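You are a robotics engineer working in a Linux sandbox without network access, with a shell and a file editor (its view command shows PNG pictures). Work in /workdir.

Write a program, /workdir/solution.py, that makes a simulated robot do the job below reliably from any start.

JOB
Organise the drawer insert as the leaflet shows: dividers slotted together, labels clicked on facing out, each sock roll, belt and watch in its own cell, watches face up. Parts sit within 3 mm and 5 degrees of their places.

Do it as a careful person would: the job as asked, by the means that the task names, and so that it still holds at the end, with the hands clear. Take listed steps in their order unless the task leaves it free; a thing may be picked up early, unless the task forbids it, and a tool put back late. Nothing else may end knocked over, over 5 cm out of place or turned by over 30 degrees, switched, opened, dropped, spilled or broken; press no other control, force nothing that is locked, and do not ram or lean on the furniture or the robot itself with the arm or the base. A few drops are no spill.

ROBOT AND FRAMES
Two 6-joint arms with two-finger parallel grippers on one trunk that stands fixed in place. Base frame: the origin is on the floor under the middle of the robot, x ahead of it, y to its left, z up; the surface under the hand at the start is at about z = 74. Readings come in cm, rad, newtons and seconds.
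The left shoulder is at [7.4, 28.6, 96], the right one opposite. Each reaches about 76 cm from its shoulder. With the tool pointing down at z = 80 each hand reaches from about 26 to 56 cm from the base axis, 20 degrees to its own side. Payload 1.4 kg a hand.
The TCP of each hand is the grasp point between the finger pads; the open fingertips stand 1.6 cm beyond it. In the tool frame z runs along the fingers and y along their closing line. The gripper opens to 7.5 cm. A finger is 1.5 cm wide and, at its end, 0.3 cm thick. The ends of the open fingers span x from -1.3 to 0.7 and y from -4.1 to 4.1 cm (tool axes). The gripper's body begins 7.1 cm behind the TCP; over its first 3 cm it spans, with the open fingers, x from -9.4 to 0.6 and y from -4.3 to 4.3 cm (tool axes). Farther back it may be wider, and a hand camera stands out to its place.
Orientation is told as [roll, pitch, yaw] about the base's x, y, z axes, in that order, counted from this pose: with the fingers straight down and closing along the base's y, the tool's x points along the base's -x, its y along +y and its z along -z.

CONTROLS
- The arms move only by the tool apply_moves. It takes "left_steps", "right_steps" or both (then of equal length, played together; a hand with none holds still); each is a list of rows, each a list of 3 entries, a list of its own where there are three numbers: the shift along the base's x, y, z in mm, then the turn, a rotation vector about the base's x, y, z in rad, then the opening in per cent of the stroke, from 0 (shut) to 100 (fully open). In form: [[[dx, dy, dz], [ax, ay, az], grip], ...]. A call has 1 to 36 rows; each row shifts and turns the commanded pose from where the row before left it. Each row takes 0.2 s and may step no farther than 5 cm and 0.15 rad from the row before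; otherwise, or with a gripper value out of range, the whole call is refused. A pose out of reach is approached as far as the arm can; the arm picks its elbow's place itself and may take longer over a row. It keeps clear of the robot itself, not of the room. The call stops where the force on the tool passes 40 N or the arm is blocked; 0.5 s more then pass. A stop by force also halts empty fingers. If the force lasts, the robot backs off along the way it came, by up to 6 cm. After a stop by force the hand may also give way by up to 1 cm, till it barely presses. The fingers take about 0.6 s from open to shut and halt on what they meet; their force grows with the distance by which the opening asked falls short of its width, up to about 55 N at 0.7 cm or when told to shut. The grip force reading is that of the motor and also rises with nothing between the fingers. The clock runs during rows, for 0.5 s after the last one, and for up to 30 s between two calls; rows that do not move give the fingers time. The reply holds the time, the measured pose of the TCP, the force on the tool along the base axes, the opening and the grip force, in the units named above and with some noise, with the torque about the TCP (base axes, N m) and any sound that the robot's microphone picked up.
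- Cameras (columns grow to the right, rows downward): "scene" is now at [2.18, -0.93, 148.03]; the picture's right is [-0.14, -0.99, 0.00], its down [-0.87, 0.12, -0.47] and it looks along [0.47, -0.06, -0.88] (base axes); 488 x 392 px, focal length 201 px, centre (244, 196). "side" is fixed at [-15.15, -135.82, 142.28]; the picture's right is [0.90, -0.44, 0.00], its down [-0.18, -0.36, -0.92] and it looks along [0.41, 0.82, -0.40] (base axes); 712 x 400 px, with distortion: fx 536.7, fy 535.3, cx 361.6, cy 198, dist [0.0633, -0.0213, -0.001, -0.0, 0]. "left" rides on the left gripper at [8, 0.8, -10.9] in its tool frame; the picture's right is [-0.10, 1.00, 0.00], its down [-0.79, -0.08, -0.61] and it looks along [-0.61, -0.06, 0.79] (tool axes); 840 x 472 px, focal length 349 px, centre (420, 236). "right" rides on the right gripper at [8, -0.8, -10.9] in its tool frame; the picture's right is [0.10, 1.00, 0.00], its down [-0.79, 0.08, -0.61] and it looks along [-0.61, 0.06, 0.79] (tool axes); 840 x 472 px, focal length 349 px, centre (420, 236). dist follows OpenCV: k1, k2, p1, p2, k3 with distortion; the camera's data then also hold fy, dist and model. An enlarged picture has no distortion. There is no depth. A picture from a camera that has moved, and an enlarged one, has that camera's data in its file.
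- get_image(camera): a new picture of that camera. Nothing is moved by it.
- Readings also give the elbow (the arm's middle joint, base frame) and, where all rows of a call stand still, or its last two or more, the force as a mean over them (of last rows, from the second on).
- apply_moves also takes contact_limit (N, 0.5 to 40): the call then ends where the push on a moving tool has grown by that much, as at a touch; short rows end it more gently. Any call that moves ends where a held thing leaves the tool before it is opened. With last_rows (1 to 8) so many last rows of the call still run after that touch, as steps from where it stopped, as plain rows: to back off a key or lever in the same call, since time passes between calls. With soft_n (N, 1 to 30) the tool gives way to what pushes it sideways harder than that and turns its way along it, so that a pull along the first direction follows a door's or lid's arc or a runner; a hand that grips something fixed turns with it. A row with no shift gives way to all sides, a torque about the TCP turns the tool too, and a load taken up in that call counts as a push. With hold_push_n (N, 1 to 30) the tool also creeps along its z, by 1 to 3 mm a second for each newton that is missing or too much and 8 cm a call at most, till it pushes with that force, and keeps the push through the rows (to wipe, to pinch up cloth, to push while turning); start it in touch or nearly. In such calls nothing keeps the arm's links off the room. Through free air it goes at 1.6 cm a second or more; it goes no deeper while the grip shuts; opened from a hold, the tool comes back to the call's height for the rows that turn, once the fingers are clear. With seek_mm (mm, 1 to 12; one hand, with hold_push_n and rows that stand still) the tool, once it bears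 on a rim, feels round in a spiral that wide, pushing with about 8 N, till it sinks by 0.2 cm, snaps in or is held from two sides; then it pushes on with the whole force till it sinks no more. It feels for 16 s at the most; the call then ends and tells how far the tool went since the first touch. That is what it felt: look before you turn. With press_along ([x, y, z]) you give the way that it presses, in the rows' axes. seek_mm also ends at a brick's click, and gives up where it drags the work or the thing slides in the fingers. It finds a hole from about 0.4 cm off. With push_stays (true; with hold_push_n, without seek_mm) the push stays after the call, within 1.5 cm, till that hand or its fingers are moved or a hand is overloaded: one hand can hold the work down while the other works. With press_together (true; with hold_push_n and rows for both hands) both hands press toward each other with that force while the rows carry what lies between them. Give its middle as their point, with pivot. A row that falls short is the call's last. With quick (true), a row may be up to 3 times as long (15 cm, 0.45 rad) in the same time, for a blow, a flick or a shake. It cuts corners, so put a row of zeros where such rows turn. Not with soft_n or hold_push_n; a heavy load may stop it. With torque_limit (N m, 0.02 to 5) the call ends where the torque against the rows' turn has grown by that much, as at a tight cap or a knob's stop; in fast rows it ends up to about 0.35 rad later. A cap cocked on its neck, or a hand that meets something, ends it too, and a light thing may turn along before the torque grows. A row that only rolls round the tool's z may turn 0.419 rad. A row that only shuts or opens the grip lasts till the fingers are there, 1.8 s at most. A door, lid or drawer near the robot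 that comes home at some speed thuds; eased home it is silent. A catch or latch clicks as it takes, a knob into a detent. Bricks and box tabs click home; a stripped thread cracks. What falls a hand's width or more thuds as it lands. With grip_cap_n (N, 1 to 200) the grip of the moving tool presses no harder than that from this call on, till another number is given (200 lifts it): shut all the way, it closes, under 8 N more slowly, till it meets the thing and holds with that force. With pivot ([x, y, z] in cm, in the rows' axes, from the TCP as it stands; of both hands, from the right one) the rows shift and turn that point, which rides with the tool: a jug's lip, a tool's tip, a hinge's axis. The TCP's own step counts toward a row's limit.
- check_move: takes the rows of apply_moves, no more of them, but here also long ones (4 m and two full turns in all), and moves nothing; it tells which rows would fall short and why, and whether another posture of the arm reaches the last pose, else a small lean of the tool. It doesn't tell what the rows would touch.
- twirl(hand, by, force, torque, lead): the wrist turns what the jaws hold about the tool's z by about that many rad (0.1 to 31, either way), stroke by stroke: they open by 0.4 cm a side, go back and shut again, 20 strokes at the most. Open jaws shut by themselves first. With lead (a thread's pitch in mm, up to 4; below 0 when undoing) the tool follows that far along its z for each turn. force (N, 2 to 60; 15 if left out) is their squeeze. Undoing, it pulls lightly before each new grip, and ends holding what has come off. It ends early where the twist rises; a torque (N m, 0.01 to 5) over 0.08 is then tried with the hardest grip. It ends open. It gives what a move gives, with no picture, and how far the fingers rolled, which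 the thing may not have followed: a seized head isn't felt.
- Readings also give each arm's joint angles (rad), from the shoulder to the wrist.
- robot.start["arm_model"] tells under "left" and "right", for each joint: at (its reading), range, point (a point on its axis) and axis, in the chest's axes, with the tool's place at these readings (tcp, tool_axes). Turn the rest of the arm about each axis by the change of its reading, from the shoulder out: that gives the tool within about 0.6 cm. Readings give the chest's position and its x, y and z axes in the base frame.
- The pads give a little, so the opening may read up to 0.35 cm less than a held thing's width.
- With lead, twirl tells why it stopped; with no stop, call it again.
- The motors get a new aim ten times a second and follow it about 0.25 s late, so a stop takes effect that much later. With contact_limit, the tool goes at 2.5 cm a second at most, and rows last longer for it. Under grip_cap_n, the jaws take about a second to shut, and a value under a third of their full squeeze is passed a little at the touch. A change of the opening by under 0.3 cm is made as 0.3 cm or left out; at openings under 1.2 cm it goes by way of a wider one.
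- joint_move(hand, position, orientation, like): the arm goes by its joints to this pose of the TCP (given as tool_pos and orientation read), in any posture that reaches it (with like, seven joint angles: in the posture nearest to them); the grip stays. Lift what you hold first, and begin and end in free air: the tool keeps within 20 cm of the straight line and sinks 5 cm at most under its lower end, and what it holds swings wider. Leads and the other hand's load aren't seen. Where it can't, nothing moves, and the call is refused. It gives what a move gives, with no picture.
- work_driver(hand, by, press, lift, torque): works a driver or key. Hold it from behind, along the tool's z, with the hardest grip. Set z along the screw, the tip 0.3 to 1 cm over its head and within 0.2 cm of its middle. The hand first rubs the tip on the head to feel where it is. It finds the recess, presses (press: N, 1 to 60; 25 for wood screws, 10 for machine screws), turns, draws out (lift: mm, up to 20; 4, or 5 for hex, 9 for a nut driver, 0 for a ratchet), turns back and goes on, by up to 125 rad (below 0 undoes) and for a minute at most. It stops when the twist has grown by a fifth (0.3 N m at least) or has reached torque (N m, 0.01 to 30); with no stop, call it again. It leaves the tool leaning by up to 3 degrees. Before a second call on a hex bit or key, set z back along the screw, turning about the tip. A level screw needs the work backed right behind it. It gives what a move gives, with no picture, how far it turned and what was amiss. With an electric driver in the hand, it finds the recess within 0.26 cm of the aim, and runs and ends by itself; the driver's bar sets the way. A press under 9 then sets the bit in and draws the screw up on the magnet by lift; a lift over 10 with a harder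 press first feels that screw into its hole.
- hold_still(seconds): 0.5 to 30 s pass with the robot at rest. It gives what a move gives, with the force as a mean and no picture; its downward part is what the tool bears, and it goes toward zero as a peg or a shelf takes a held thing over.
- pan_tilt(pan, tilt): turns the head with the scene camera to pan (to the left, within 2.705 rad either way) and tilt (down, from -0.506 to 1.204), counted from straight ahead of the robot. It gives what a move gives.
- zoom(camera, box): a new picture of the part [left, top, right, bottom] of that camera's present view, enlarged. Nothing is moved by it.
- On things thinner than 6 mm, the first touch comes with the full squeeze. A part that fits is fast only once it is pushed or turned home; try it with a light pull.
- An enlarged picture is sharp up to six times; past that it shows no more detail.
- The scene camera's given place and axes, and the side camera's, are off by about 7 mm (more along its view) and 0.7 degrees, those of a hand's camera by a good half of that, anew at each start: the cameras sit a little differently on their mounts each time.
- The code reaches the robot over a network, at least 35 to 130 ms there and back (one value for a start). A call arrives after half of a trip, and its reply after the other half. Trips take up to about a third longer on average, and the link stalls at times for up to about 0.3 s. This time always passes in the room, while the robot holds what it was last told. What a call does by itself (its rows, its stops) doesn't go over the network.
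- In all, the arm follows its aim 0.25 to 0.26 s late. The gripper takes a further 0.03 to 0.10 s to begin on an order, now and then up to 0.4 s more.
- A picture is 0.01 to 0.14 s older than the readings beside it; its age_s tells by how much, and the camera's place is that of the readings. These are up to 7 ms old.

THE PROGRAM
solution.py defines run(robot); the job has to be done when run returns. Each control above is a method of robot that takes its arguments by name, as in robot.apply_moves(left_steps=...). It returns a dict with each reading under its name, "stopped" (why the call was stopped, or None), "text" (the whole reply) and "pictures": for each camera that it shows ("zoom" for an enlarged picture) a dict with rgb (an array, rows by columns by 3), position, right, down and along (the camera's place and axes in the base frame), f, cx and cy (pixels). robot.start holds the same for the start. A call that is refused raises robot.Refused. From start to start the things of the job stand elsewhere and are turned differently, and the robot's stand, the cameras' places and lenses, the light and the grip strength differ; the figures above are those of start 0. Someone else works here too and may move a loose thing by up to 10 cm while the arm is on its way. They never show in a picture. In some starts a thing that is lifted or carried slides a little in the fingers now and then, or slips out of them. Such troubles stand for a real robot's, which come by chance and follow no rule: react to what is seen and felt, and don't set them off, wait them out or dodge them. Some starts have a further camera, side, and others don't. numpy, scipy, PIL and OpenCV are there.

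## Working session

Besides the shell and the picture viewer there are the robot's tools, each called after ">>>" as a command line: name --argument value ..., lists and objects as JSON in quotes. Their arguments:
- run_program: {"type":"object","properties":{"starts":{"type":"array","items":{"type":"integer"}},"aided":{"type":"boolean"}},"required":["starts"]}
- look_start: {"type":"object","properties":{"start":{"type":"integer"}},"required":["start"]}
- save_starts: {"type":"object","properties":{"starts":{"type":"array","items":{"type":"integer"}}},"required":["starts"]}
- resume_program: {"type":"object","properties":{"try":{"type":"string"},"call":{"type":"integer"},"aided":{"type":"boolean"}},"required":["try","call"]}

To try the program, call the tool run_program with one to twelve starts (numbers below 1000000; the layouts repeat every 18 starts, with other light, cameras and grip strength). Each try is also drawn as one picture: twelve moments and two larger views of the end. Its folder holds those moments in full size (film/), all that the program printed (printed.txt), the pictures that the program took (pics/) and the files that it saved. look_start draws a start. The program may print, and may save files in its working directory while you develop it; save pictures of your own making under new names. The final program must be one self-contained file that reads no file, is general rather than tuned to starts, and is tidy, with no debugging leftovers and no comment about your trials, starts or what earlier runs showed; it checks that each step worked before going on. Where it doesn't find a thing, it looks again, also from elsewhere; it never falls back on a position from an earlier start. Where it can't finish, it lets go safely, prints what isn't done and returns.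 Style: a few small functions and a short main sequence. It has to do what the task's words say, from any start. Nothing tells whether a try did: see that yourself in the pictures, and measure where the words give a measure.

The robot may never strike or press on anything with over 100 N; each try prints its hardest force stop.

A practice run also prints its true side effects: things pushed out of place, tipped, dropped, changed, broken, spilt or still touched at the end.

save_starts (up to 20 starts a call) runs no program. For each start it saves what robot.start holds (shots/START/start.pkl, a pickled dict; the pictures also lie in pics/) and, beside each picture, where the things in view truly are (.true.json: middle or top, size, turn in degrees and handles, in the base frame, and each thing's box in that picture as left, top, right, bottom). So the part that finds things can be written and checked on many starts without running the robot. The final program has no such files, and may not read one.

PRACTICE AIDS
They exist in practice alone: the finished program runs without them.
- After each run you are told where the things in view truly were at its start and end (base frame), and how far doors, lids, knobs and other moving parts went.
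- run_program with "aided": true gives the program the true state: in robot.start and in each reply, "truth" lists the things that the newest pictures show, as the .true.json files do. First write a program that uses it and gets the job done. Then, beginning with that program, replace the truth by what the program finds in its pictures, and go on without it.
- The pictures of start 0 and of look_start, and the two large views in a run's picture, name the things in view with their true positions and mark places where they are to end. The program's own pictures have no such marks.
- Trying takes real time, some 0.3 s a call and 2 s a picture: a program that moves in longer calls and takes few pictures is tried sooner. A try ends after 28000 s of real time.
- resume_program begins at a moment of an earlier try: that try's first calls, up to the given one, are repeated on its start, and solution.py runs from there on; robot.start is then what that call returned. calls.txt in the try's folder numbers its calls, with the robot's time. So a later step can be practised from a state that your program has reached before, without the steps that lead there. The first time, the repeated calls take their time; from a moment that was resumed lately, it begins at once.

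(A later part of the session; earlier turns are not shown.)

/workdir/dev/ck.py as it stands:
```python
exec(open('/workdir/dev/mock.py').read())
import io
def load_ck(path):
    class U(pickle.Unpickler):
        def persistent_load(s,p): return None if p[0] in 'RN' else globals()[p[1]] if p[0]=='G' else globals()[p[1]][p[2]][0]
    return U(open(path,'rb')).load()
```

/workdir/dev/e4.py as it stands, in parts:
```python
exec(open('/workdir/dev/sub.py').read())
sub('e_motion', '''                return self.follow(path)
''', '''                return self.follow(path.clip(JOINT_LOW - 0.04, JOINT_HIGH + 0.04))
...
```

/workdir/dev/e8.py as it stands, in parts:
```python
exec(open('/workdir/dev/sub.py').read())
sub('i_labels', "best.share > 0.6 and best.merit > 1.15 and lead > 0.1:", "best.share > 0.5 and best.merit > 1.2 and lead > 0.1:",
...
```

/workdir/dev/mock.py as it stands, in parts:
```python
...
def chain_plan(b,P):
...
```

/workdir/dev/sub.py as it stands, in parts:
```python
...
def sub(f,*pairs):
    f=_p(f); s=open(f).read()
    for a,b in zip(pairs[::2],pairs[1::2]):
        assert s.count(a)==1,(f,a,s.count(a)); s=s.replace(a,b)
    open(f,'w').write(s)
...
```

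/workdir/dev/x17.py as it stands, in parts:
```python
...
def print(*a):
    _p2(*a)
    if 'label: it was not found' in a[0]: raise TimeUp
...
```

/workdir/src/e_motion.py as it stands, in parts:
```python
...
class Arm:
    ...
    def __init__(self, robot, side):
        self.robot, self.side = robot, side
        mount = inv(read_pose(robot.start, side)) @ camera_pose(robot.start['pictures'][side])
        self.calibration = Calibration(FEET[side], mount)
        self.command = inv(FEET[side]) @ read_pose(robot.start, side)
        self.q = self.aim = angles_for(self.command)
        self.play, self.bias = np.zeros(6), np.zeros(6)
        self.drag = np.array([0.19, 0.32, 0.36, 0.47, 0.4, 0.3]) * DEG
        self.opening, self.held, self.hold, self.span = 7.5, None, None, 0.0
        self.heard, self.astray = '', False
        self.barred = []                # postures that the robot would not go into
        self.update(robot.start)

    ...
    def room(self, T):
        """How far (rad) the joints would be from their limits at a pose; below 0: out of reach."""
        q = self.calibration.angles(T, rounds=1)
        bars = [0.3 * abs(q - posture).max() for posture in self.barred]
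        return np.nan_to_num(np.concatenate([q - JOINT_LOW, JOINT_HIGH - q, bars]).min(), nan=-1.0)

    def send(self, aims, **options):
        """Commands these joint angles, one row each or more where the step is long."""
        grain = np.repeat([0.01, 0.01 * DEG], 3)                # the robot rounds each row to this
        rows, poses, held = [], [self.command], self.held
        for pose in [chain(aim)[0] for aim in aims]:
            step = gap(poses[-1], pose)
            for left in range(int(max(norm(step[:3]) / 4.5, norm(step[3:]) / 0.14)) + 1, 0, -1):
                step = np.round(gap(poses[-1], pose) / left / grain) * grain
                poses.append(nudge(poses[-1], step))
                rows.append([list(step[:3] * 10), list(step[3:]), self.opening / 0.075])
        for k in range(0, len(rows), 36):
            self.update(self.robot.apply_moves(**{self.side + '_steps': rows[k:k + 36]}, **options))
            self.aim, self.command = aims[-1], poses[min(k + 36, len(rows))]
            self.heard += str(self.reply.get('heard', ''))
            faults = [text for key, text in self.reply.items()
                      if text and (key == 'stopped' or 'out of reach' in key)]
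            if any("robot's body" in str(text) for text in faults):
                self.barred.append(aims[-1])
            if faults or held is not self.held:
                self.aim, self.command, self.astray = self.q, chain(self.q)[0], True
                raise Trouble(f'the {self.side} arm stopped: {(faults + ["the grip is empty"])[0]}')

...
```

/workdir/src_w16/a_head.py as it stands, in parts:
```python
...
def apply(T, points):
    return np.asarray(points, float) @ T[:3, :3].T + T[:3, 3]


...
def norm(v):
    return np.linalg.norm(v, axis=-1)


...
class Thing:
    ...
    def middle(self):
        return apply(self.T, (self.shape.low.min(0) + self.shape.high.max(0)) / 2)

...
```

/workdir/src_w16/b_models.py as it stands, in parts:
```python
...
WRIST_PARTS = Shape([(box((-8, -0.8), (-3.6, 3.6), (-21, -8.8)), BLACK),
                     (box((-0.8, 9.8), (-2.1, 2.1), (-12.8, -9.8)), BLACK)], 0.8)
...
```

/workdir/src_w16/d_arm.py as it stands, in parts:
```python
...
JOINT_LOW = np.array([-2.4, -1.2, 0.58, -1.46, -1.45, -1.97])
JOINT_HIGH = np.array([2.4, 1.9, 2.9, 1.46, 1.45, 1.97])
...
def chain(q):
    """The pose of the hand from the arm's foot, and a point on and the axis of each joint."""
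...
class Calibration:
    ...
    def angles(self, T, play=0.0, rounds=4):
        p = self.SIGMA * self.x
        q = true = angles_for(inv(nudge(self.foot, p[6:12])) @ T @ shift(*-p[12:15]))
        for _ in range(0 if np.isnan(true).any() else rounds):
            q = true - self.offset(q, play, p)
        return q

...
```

```bash
cd /workdir; python - <<'E'
exec(open('dev/sub.py').read())
sub('e_motion',
"""        self.barred = []                # postures that the robot would not go into
""","",
'''        """How far (rad) the joints would be from their limits at a pose; below 0: out of reach."""
        q = self.calibration.angles(T, rounds=1)
        bars = [0.3 * abs(q - posture).max() for posture in self.barred]
        return np.nan_to_num(np.concatenate([q - JOINT_LOW, JOINT_HIGH - q, bars]).min(), nan=-1.0)
''',
'''        """How far (rad) a pose is from the joints' limits and the robot's body; below 0: out of reach."""
        q = self.calibration.angles(T, rounds=1)
        trunk = 2 * (1.27 - (q[0] if self.side == 'right' else -q[0]))
        foot = 0.1 * (norm(apply(chain(q)[0], WRIST_PARTS.corners)[:, :2]).min() - 7)
        return np.nan_to_num(np.r_[q - JOINT_LOW, JOINT_HIGH - q, trunk, foot].min(), nan=-1.0)
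''',
'''            if any("robot's body" in str(text) for text in faults):
                self.barred.append(aims[-1])
''','')
E
cat dev/build.sh; cat dev/mock.py | head -30; cat src/j_items.py
```

```text
#!/bin/bash
# usage: dev/build.sh experiment.py
cd /workdir
( for f in src/[a-z]_*.py; do cat $f; echo; echo; done; [ -n "$1" ] && cat dev/trace.py "$@" ) > solution.py
python -c "import ast;ast.parse(open('solution.py').read())"
exec(open('/workdir/dev/lib.py').read())
def log(*a): pass
def keep(*a): pass
LAY={0:(35.5,-4),1:(45.9,-4),2:(40.5,1),3:(40.5,6),4:(40.5,6),5:(45.5,11),6:(39.9,1.9),7:(45.5,-4),8:(35.5,6),9:(40.5,6),10:(40.5,1),11:(45.5,6),12:(50.4,-3.5),13:(45.5,11),14:(45.5,6),15:(50.5,6),16:(40.5,11),17:(45.5,-4)}
def mock(lay,seated=True):
    class R: start=pickle.load(open('shots/0/start.pkl','rb'))
    b=Bench(R,make_dividers(),make_labels(),make_items()); base=inv(shift(*LAY[lay],74.8)); b.limits=[Thing(PLATFORM,base),Thing(PLATFORM,base@shift(1.3)),LEAFLET]
    for a in b.arms: a.calibration.foot=base@FEET[a.side]; a.update(a.reply)
    if seated:
        for d in b.dividers: d.T=d.place
    return b
def desc(T):
    R=T[:3,:3]; return 'yaw %.0f lean %.0f'%(np.arctan2(-R[0,1],R[1,1])/DEG,np.sign(-R[2,0])*np.arccos(min(1,-R[2,2]))/DEG)
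def chain_plan(b,P):
    out=[]; t=time.time()
    for _ in range(6):
        arm,g,spot=plan_move(b,P)
        if not arm: out.append('FAIL'); break
        out.append('%s w%.1f c%.1f [%s e%.1f/%.1f] -> %s(%.0f,%.0f)[%s e%.1f/%.1f]'%(arm.side[0],g.width,g.cost,desc(P.T@g.T),reach_ease(arm,P.T@g.T,6),space_ease(P.T@g.T,g.width+P.slack(P.T),b.things(P)),spot.way.__name__[:4],*spot.put[:2,3],desc(spot.put@g.T),reach_ease(arm,spot.put@g.T,P.headroom),space_ease(spot.put@g.T,g.width+.4,b.things(P)))); P.T=spot.rest
        if norm(gap(P.T,P.place)[:3])<0.1: P.done=True; break
    return '%.0fs '%(time.time()-t)+' | '.join(out)
# ---------------------------------------------------------------- socks, belts and watches

ITEM_AREA = [(-8, -26), (-8, -44), (5, -44), (15, -44), (15, -24), (5, -26)]


class Item(Part):
    squeeze, hover, headroom, watched = 20, 6.7, 9.0, False
    placings = 3                        # how often it may yet be set into its cell, if it lies there
    ROUND, ACROSS, ENDS = np.arange(0, 360, 15), (90, 270), (0, 180)
    # for each kind: the yaws of a hold, its width, and its heights with their costs
    HOLDS = {'sock': [(ACROSS, 4.9, {2.7: 0, 3.3: 0.4}), (ENDS, 5.6, {2.9: 0.1, 3.6: 0.4, 4.1: 0.8})],
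             'belt': [(ROUND, 5.7, {2.1: 0, 2.6: 0.4})],
             'watch': [(ACROSS, 4.45, {2.2: 0, 2.8: 0.4}), (ENDS, 5.25, {2.3: 0.2, 2.9: 0.6}),
                       (ROUND, 3.6, {4.6: LAST_RESORT})]}
    SIDES = [ry(a * DEG) for a in (0, 180, 90, -90)] + [rx(a * DEG) for a in (90, -90)]

    def __init__(self, name, shape, place):
        super().__init__(name, shape, place)
        self.kind, self.centre = name.split()[1], Thing(shape).middle()
        self.vain = []                  # where it has been looked for in vain
        self.alike = self.SIDES[:{'sock': 4, 'belt': 2, 'watch': 1}[self.kind]]

    def tilt(self):
        return np.arccos(self.T[2, 2].clip(-1, 1)) / DEG

    def slack(self, T):
        return 0.6 if T[2, 2] > 0.99 and abs(T[2, 3] - FLOOR_Z) < 0.3 else 1.2

    def vantage(self, arm, hand):
        pose = raised(hand, 3.5) @ shift(z=-4)
        return pose if arm.room(pose) > 0.06 else raised(hand, 6)

    def turns(self):
        """The yaws in which it looks the same."""
        return np.array(self.ROUND if self.kind == 'belt' else self.ENDS) * DEG

    def grasps(self):
        """From above when it stands; from all round when it has tipped over."""
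        if self.tilt() < 22:
            return [grasp_at((0, 0, height), hand_pose(0, yaw * DEG, lean * DEG)[:3, :3], 0.7, width, cost)
                    for yaws, width, heights in self.HOLDS[self.kind]
                    for height, cost in heights.items() for yaw in yaws
                    for lean in (-25, -12, 0, 10, 20, 28, 35, 41, 46)]
        square = [(rz(a * DEG) @ ry(b * DEG), 0) for a in (0, 90, 180, 270) for b in range(0, 360, 10)]
        skew = [(self.T[:3, :3].T @ hand_pose(0, yaw * DEG, lean * DEG)[:3, :3], 1.2)
                for yaw in self.ROUND for lean in (0, 20, 30, 40)]
        widths = [np.ptp(self.shape.corners @ R[:, 1]) + 0.15 for R, _ in square + skew]
        return [grasp_at(self.centre, R, depth, width, cost * width / 5 + 0.3 * (0.5 - depth))
                for (R, cost), width in zip(square + skew, widths) if width < 6.4 for depth in (0.5, -0.3, -0.9)]

    def spots(self, bench, place, turns, drops):
        """The ways to set it upright at a place, unless another item lies there."""
        others = [item for item in bench.items if item.known and item is not self]
        if any(norm(item.middle() - place[:3, 3]) < 5.5 for item in others):
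            return []
        return [Spot(shift(z=drop) @ place @ frame(rz(yaw)), place @ frame(rz(yaw)), set_down, drop)
                for yaw in turns for drop in drops]

    def free_places(self, bench):
        """Some places on the mat with room around them."""
        spots = np.insert(mesh(np.arange(-10, 13, 2), np.arange(-38, -21, 2)), 2, 2, axis=1)
        room = np.min([t.distance(spots, 5) for t in bench.things(self, bench.rack)], 0)
        spots = spots[room >= min(4.2, room.max()), :2]
        return [shift(*min(spots, key=lambda p: norm(p - best))) for best in ((-10, -24), (-4, -24), (2, -32))]

    def refuges(self, bench, tilts=()):
        """The ways to lay it on the mat as it is, or with these tilts; the more upright the better."""
        spots = []
        for place, R, yaw in itertools.product(self.free_places(bench)[1:] + [shift(2, 28)],
                                               [self.T[:3, :3], *tilts], np.arange(8) * 45 * DEG):
            T = place @ frame(rz(yaw) @ R) @ shift(*-self.centre)
            T = shift(z=0.25 - apply(T, self.shape.corners)[:, 2].min()) @ T
            if R[2, 2] > self.T[2, 2] or norm(apply(T, self.centre) - self.middle()) > 5:
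                spots.append(Spot(T, T, set_down, 4 * (1 - R[2, 2]) + (place[1, 3] > 0)))
        return spots

    def goals(self, bench):
        """Its cell; but when it has tipped over, it is first set upright on the mat."""
        if self.tilt() < 22:
            drops = () if self.in_cell() and self.placings <= 0 else (0.15, 0.6, 1.1)
            return self.spots(bench, self.place, self.turns(), drops)
        tilts = [turn(a * DEG) for turn in (rx, ry) for a in (28, -28, 90, -90, 118, -118)]
        return self.refuges(bench, [R for R in tilts if R[2, 2] > self.T[2, 2] + 0.3] + [np.eye(3)])

    def stops(self, bench):
        """It can wait in an empty cell near the middle, or on a free part of the mat."""
        cells = [bench.insert.T @ shift(x, y, FLOOR_Z) for x in (-8, 0) for y in (-3.75, 3.75)]
        places = [T for T in cells + self.free_places(bench) if norm(gap(T, self.place)) > 1 and self.tilt() < 22]
        return [spot for T in places for spot in self.spots(bench, T, np.arange(4) * 90 * DEG, (0.15,))]

    def look_around(self, bench, spot):
        waiting = [item for item in bench.items if item.known and not item.done and item is not self]
        if bench.on_insert(spot.put) or not waiting:
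            return False
        survey(bench)
        moved = [item for item in waiting if not item.known]
        for item in moved:
            with contextlib.suppress(Trouble):
                item.locate(bench)
                item.known = True
        log('  looked around', bench.robot.n, [item.name for item in moved])
        return bool(moved)

    def refit(self, bench, views, reaches):
        """Its best fit to views, from where it is thought to be."""
        best = max((polish(views, self.shape, self.T, bench.scenery(self), reach) for reach in reaches),
                   key=lambda f: f.merit)
        log('   item', self.name, np.array(best[:2]), 'at', best.T[:3, 3], gap(self.T, best.T)[:3], (gap(self.T, best.T)[3:] / DEG).round())
        spin = gap(self.T, best.T)[3:] @ best.T[:3, 2] * (self.kind == 'belt')
        return best._replace(T=best.T @ frame(rz(-spin)))

    def still_there(self, bench, views):
        best = self.refit(bench, views, (0, 0.3))
        return best.share > 0.3 and norm(gap(self.T, best.T)[:3]) < 0.5

    def adopt(self, T):
        """Takes on the most upright pose that looks like this one; a nearly flat one is made flat."""
        middle, R = apply(T, self.centre), max((T[:3, :3] @ R for R in self.alike), key=lambda R: R[2, 2])
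        level = min((TABLE_Z, 0, FLOOR_Z), key=lambda z: abs(middle[2] - self.centre[2] - z))
        if self.kind == 'belt':
            R = R @ rz(np.arctan2(-R[2, 0], R[2, 1]))
        self.T = frame(R, middle) @ shift(*-self.centre)
        if self.tilt() < 7 and abs(self.T[2, 3] - level) < 0.3:
            self.T = frame(rz(np.arctan2(R[1, 0], R[0, 0])), (*middle[:2], level))

    def examine(self, bench):
        """Looks at it from several sides for how it lies; tells whether it is there."""
        sides = [self.SIDES[k] for k in ((0, 1, 2, 4) if self.kind == 'watch' else (0, 4))]
        for _ in range(3):
            point = self.middle()
            views = bench.inspect(point, 3, 10)
            if not views:
                break
            best = hone(views, self.shape, self.refit(bench, views, (0, 0.4)), bench.scenery())
            best = best._replace(merit=best.merit + 0.05)
            if best.share < 0.62:
                best = max(best, fit_item(views, self.shape, sides, point, bench.scenery()), key=lambda f: f.merit)
            for v in views: keep(None, 'examine ' + self.name, v, [Thing(self.shape, best.T, self.name), self] + [t for t in bench.parts if t.known])
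            log('  examined', bench.robot.n, self.name, np.array(best[:2]), apply(best.T, self.centre), 'up %.2f' % best.T[2, 2])
            if best.merit > 0.25:
                self.adopt(best.T)
            if self.kind == 'belt' and self.in_cell():
                self.T = centre_coil(views[0], self.T)
            if norm((self.middle() - point)[:2]) < 2.5:
                return best.merit > 0.42 and best.share > 0.3
        return False

    def leads(self, bench):
        """Poses where it may be: where it was, then where something like it shows on the table."""
        if self.T is not None:
            yield self.T
        self.T = None
        views = survey(bench, ITEM_AREA + [(6, -9), (-7, -9), (-7, 8), (6, 8), (2, 26)])
        taken = np.array([item.middle()[:2] for item in bench.items if item.T is not None] + self.vain)
        xy = mesh(np.arange(-17, 30, 1.25), np.arange(-59, 38, 1.25))
        xy, cells = xy[(xy[:, 0] < 23) | (xy[:, 1] < -6)], np.array([item.place[:2, 3] for item in bench.items])
        xy, cells = [places[norm(places[:, None] - taken).min(1) > 2.3] for places in (xy, cells)]
        spots = likely_spots(views, [self.name], xy, 4) + list(cells)
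        for T in item_leads(views, self.name, spots, bench.scenery())[:2]:
            yield T
            self.vain.append(T[:2, 3])

    def locate(self, bench):
        if bench.unseen:
            find_all_items(bench)
        last = self.T
        for self.T in self.leads(bench):
            if self.known or self.examine(bench):
                break
        else:
            self.T = last
            raise Trouble('it was not found')
        off, turned = self.misfit()
        self.done = off < 0.28 - 0.03 * self.drags and turned < 4.5
        log('  judged', self.name, round(off, 2), round(turned, 1), self.done)

    def confirm(self, bench, arm):
        view = bench.balance(bench.look(arm), self)
        best = self.refit(bench, [view], (0, 0.7, 0.7)); keep(None, 'confirm', view, [Thing(self.shape, best.T, self.name)])
        if best.share < 0.3 or norm(gap(self.T, best.T)[:3]) > 0.8 or norm(gap(self.T, best.T)[3:]) > 15 * DEG:
            raise Trouble('it is not where it was')
        self.T = best.T

    def find_hold(self, views, others, hand):
        """It may have slid some way; that it has turned too is only believed where nothing else fits."""
        axes, pads, fits = hand[:3, :3], apply(hand, (0, 0, 0.8)), []

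        def attempt(sink, turn, reach):
            trial = Thing(self.shape, nudge(self.T, np.r_[0, 0, -sink, turn * DEG * axes[:, 1]], pads))
            free, centre = 6 if turn else 0.5, trial.middle()
            if reach:
                match(views, [trial], others, spread([reach, 0.02, reach], [0.1, free, 0.1], axes), centre)
            share = fit(views, [trial], others, spread([0.2, 0.04, 0.2], [0.1, free / 2, 0.1], axes), centre)[0]
            doubt = norm(trial.middle() - self.middle()) * (0.05 if share > 0.42 else 0.2) + 0.15 * bool(turn)
            return Fit(share - doubt, share, trial.T)

        for guesses in ([(0, 0, 0)], [(0, 0, 0.3), (0, 0, 0.6), (1, 0, 0.3)],
                        [(0, turn, 0.5) for turn in (15, -15, 35, -35, 55, -55)]):
            fits += [attempt(*guess) for guess in guesses]
            best = max(fits, key=lambda f: f.merit)
            if best.share > (0.6 if len(fits) == 1 else 0.5):
                break
        log('  measure', self.name, *[(round(float(f.share), 2), gap(self.T, f.T)[:3], (gap(self.T, f.T)[3:] / DEG).round(1)) for f in ([best] if best is fits[0] else [fits[0], best])])
        self.T = best.T
        for v in views: keep(None, 'measure', v, [self])

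    def misfit(self):
        """How far (cm, degrees) it is from its place."""
        x = min((gap(self.T, self.place @ frame(rz(yaw))) for yaw in self.turns()), key=lambda x: abs(x[5]))
        return norm(x[:3]), self.tilt() if self.kind == 'belt' else norm(x[3:]) / DEG

    def in_cell(self):
        return self.misfit()[0] < 1.9 and self.tilt() < 10

    def nearly_placed(self):
        return self.in_cell() and self.misfit()[1] < 4.5

    def review(self, bench, arm):
        self.known = False
        if self.in_cell():
            self.placings, self.drags = self.placings - 1, max(self.drags, 2)


def survey(bench, points=()):
    """Views from the head, which show whether the items are still in their places, and of these points."""
    views = [bench.balance(view, *bench.items) for view in bench.from_above((2, -35, 2), (0, 0, 2))]
    bench.follow_insert()
    for item in bench.items:
        item.known = item.done or item.known and item.still_there(bench, views)
    views = [bench.balance(view) for view in views]
    views += [view for point in points for view in bench.inspect((*point, 3), 1, 14)]
    for v in views: keep(None, 'items', v, [t for t in bench.parts if t.known])
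    return views


def find_all_items(bench):
    """Tells the waiting items apart; one that lies askew is left to be examined in its turn."""
    views, xy = survey(bench, ITEM_AREA), mesh(np.arange(-17, 23, 1.25), np.arange(-55, -10, 1.25))
    poses = find_items(views, list(ITEMS), xy[(xy[:, 1] < -18) | (xy[:, 0] > 15)])
    for item in bench.items:
        item.T, item.known = poses[item.name], poses[item.name] is not None
    bench.unseen = []
    for item, best in [(item, item.refit(bench, views, (0, 0.3))) for item in bench.items if item.known]:
        flat = len(set(ground(apply(item.T, 0.7 * item.shape.corners)))) == 1
        item.T, item.known = best.T, flat and best.share > 0.35


def make_items():
    return [Item(name, shape, shift(*cell, FLOOR_Z)) for name, (shape, cell) in ITEMS.items()]
```

```bash
cd /workdir; cat > dev/s14.py <<'E'
exec(open('/workdir/dev/ck.py').read())
def log(*a): pass
for f in sys.argv[1:]:
    b=load_ck(f); print('==',f)
    for it in b.items:
        if it.done or it.T is None: continue
        it.failed=[]; b.focus=it.middle(); p=it.middle().round(1); it.known=True
        print('%-11s'%it.name,p,chain_plan(b,it),flush=True)
E
timeout 500 python dev/s14.py runs/055_start206/ck_647_white_sock.pkl > dev/o1.txt 2>&1 &
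timeout 500 python dev/s14.py $(ls runs/051_start188/ck_*white_sock.pkl | head -1) $(ls runs/051_start180/ck_*white_sock.pkl | head -1) > dev/o2.txt 2>&1; wait; cat dev/o1.txt dev/o2.txt
```

```text
== runs/055_start206/ck_647_white_sock.pkl
grey sock   [-10.9 -32.9   2.3] 4s r w4.9 c0.0 [yaw 15 lean -13 e1.0/1.0] -> set_(-10,-30)[yaw 90 lean -12 e1.0/1.0] | r w4.9 c0.0 [yaw 90 lean 28 e0.7/1.0] -> set_(0,11)[yaw 90 lean 28 e0.6/0.9]
black sock  [  6.6 -39.7   2.4] 0s r w4.9 c0.4 [yaw -83 lean 20 e1.0/1.0] -> set_(-8,11)[yaw 90 lean 20 e0.9/0.4]
pink sock   [ -2.2 -22.    2.4] 0s l w4.9 c0.0 [yaw -96 lean 20 e0.8/1.0] -> set_(8,4)[yaw -90 lean 20 e1.0/0.6]
teal sock   [ 16.1 -35.4   2.4] 0s r w4.9 c0.0 [yaw -67 lean 19 e1.0/1.0] -> set_(0,4)[yaw 90 lean 20 e1.0/1.0]
red sock    [ -6.5 -43.4   2.3] 0s r w4.9 c0.0 [yaw 79 lean 19 e0.7/1.0] -> set_(-8,4)[yaw 90 lean 20 e1.0/0.4]
black belt  [ 11.7 -49.7   0.7] 2s r w5.7 c0.4 [yaw 75 lean 20 e1.0/1.0] -> set_(8,-4)[yaw 45 lean 20 e1.0/0.4]
brown belt  [-11.  -21.9   1.5] 5s r w5.7 c0.4 [yaw 60 lean 1 e1.0/0.7] -> set_(0,-4)[yaw 90 lean 0 e0.4/0.1]
cream belt  [ -2.3 -30.9   1.4] 4s r w5.7 c0.4 [yaw -45 lean 9 e1.0/1.0] -> set_(-8,-4)[yaw 45 lean 10 e1.0/0.4]
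gold watch  [ 15.4 -19.7   2.2] 0s r w4.5 c0.0 [yaw 7 lean 10 e1.0/1.0] -> set_(8,-11)[yaw 90 lean 10 e1.0/0.8]
blue watch  [-13.6 -40.3   2.1] 0s r w4.5 c0.4 [yaw 0 lean -12 e0.3/1.0] -> set_(0,-11)[yaw 90 lean -12 e0.2/1.0]
red watch   [  6.2 -32.1   2.2] 0s r w4.5 c0.4 [yaw 8 lean 0 e1.0/1.0] -> set_(-8,-11)[yaw 90 lean 0 e1.0/0.8]
== runs/051_start188/ck_627_white_sock.pkl
grey sock   [-11.  -33.    2.3] 4s r w4.9 c0.0 [yaw 14 lean -15 e1.0/1.0] -> set_(-10,-30)[yaw 90 lean -12 e1.0/1.0] | r w4.9 c0.0 [yaw 90 lean 28 e0.7/1.0] -> set_(0,11)[yaw 90 lean 28 e0.6/0.9]
black sock  [  6.2 -39.7   2.4] 0s r w4.9 c0.4 [yaw 96 lean 19 e0.4/1.0] -> set_(-8,11)[yaw 90 lean 20 e0.9/0.4]
pink sock   [ -2.4 -22.1   2.4] 0s l w4.9 c0.0 [yaw -96 lean 20 e1.0/1.0] -> set_(8,4)[yaw -90 lean 20 e1.0/0.6]
teal sock   [ 15.8 -35.5   2.6] 0s r w4.9 c0.0 [yaw -69 lean 22 e1.0/1.0] -> set_(0,4)[yaw 90 lean 20 e1.0/1.0]
red sock    [ -6.8 -43.4   2.3] 0s r w4.9 c0.0 [yaw 79 lean 19 e0.7/1.0] -> set_(-8,4)[yaw 90 lean 20 e1.0/0.4]
black belt  [ 11.3 -49.8   0.8] 2s r w5.7 c0.4 [yaw 45 lean 19 e1.0/1.0] -> set_(8,-4)[yaw 45 lean 20 e1.0/0.4]
brown belt  [-11.1 -22.    1.5] 5s r w5.7 c0.4 [yaw -75 lean -1 e0.3/1.0] -> set_(0,-4)[yaw 90 lean 0 e0.4/0.1]
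cream belt  [ -2.4 -31.1   1.4] 4s r w5.7 c0.4 [yaw 15 lean 7 e1.0/1.0] -> set_(-8,-4)[yaw 45 lean 10 e1.0/0.4]
gold watch  [ 15.3 -19.8   2.3] 0s r w4.5 c0.0 [yaw 5 lean 10 e1.0/1.0] -> set_(8,-11)[yaw 90 lean 10 e1.0/0.8]
blue watch  [-13.8 -40.3   2.1] 0s r w4.5 c0.4 [yaw -2 lean -13 e0.5/1.0] -> set_(0,-11)[yaw 90 lean -12 e0.2/1.0]
red watch   [  5.9 -32.2   2.2] 0s r w4.5 c0.4 [yaw 5 lean 2 e1.0/1.0] -> set_(-8,-11)[yaw 90 lean 0 e1.0/0.8]
== runs/051_start180/ck_615_white_sock.pkl
grey sock   [-11.  -30.8   2.3] 0s r w4.9 c0.0 [yaw 89 lean 9 e0.3/1.0] -> set_(0,11)[yaw 90 lean 10 e1.0/1.0]
black sock  [  6.3 -39.8   2.3] 0s r w4.9 c0.0 [yaw -85 lean 0 e1.0/1.0] -> set_(-8,11)[yaw 90 lean 0 e0.7/0.9]
pink sock   [ -2.3 -22.    2.4] 0s r w4.9 c0.0 [yaw 84 lean 10 e1.0/1.0] -> set_(8,4)[yaw 90 lean 10 e1.0/0.9]
teal sock   [ 15.1 -26.7   2.5] 0s r w4.9 c0.0 [yaw -53 lean 20 e1.0/1.0] -> set_(0,4)[yaw 90 lean 20 e1.0/1.0]
red sock    [ -1.8 -42.    2.3] 1s r w4.9 c0.0 [yaw -98 lean 21 e1.0/1.0] -> set_(-8,4)[yaw 90 lean 20 e1.0/0.4]
black belt  [ 15.1 -39.8   1.5] 3s r w5.7 c0.4 [yaw -90 lean -0 e1.0/1.0] -> set_(8,-4)[yaw 90 lean 0 e0.9/0.3]
brown belt  [-11.2 -21.9   1.5] 3s r w5.7 c0.4 [yaw 0 lean -1 e0.1/1.0] -> set_(0,-4)[yaw 90 lean 0 e1.0/0.1]
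cream belt  [ -2.4 -31.    1.4] 3s r w5.7 c0.4 [yaw -30 lean 8 e1.0/1.0] -> set_(-8,-4)[yaw 45 lean 10 e1.0/0.4]
gold watch  [ 17.4 -49.8   1.6] 0s r w4.5 c0.4 [yaw -24 lean 29 e1.0/1.0] -> set_(8,-11)[yaw 90 lean 28 e1.0/1.0]
blue watch  [-14.5 -43.4   2.2] 0s r w4.5 c0.4 [yaw 44 lean -11 e1.0/1.0] -> set_(0,-11)[yaw 90 lean -12 e1.0/1.0]
red watch   [  6.4 -30.8   2.2] 0s r w4.5 c0.4 [yaw 90 lean 1 e1.0/1.0] -> set_(-8,-11)[yaw 90 lean 0 e1.0/0.8]
```

```bash
cd /workdir; python dev/final.py; python dev/unused.py; cp solution.py final_v6.py; cp -r src src_w17; grep -n -i -E "start [0-9]|trial[s ]|earlier run|debug|open\(|pickle|truth|TODO" solution.py | head -20; sed -n 1,40p solution.py; cat src/z_main.py
```

```text
2319 lines
long fit 35
long plan_move 37
long bring 35
long slot_divider 41
hang_label 1876 {'bench'}
click_label 1881 {'bench'}
unused def run
slack 1440 {'T'}
stops 1444 {'bench'}
refuges 1447 {'bench'}
look_around 1451 {'spot', 'bench'}
vantage 1455 {'arm'}
colour_test 1459 {'others', 'views'}
slack 1810 {'T'}
goals 1819 {'bench'}
goals 1929 {'bench'}
review 2003 {'bench', 'arm'}
review 2221 {'bench', 'arm'}
undefined set()
1460:        """A function that tells how much its colour in these views speaks for a trial of it."""
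1630:        trial = Thing(part.shape, part.T)
2194:            trial = Thing(self.shape, nudge(self.T, np.r_[0, 0, -sink, turn * DEG * axes[:, 1]], pads))
"""Organises the drawer insert: dividers, labels, socks, belts and watches, as its leaflet shows.

Lengths are in cm. The world frame has its origin in the middle of the insert's underside, x toward
the insert's back wall, y to the left and z up. Things are modelled as unions of convex solids and
found by fitting these models to pictures; the same fits calibrate both arms while they work.
"""
import contextlib
import functools
import itertools
from collections import namedtuple

import cv2
import numpy as np
from scipy.optimize import least_squares, linear_sum_assignment
from scipy.spatial import ConvexHull
from scipy.spatial.transform import Rotation

DEG = np.pi / 180
RNG = np.random.default_rng(0)


class Trouble(Exception):
    """A step did not work out."""


# ---------------------------------------------------------------- geometry

def rx(a):
    c, s = np.cos(a), np.sin(a)
    return np.array([[1, 0, 0], [0, c, -s], [0, s, c]])


def ry(a):
    c, s = np.cos(a), np.sin(a)
    return np.array([[c, 0, s], [0, 1, 0], [-s, 0, c]])


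def rz(a):
    c, s = np.cos(a), np.sin(a)
    return np.array([[c, -s, 0], [s, c, 0], [0, 0, 1]])
# ---------------------------------------------------------------- the job

def clear_hands(bench):
    """Empties both hands and takes them aside, in a second go if the first is cut short."""
    for arm in bench.arms * 2:
        with contextlib.suppress(Trouble, bench.robot.Refused):
            if arm.held or arm.astray:
                recover(bench, arm)
            bench.park(arm)


def prepare(bench, tries=3):
    """Finds the kit and calibrates both arms."""
    try:
        clear_hands(bench)
        bench.find_kit()
        bench.calibrate(bench.right)
        bench.park(bench.right)
        bench.calibrate(bench.left)
    except Trouble as trouble:
        if tries == 1:
            raise
        print(f'{trouble}; trying again')
        prepare(bench, tries - 1)


def do_step(bench, parts, attempts=2):
    """One step of the leaflet; a part that gives trouble is tried again after the others."""
    for attempt in range(attempts):
        for part in parts:
            if not part.done:
                part.known, part.drags = part.known and not attempt, max(part.drags, 2)
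                bring(bench, part)
                checkpoint(bench, part.name.replace(' ', '_'))
    return all(part.done for part in parts)


def check_items(bench):
    """Looks over the filled insert from the head, and sees to items that have been disturbed."""
    views = [bench.balance(view, *bench.items) for view in bench.from_above(bench.insert.middle())]
    bench.follow_insert()
    for item in bench.items:
        if item.known and not item.still_there(bench, views):
            item.known = item.done = False
    do_step(bench, bench.items, 1)


def organise(bench):
    prepare(bench)
    if not (do_step(bench, bench.dividers[:2]) and do_step(bench, bench.dividers[2:])):
        raise Trouble('without all dividers there are no cells to fill')
    bench.insert.shape = SHADED_INSERT
    for parts in bench.labels, bench.items[:6], bench.items[6:]:
        do_step(bench, parts)
    check_items(bench)


def run(robot):
    bench = Bench(robot, make_dividers(), make_labels(), make_items())
    try:
        organise(bench)
    except Exception as trouble:        # whatever has gone wrong, the hands are to end empty and clear
        print(f'Stopping: {trouble}')
    clear_hands(bench)
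    missing = [part.name for part in bench.parts if not part.done]
    print('Not done: ' + ', '.join(missing) if missing else 'The drawer insert is organised.')
```

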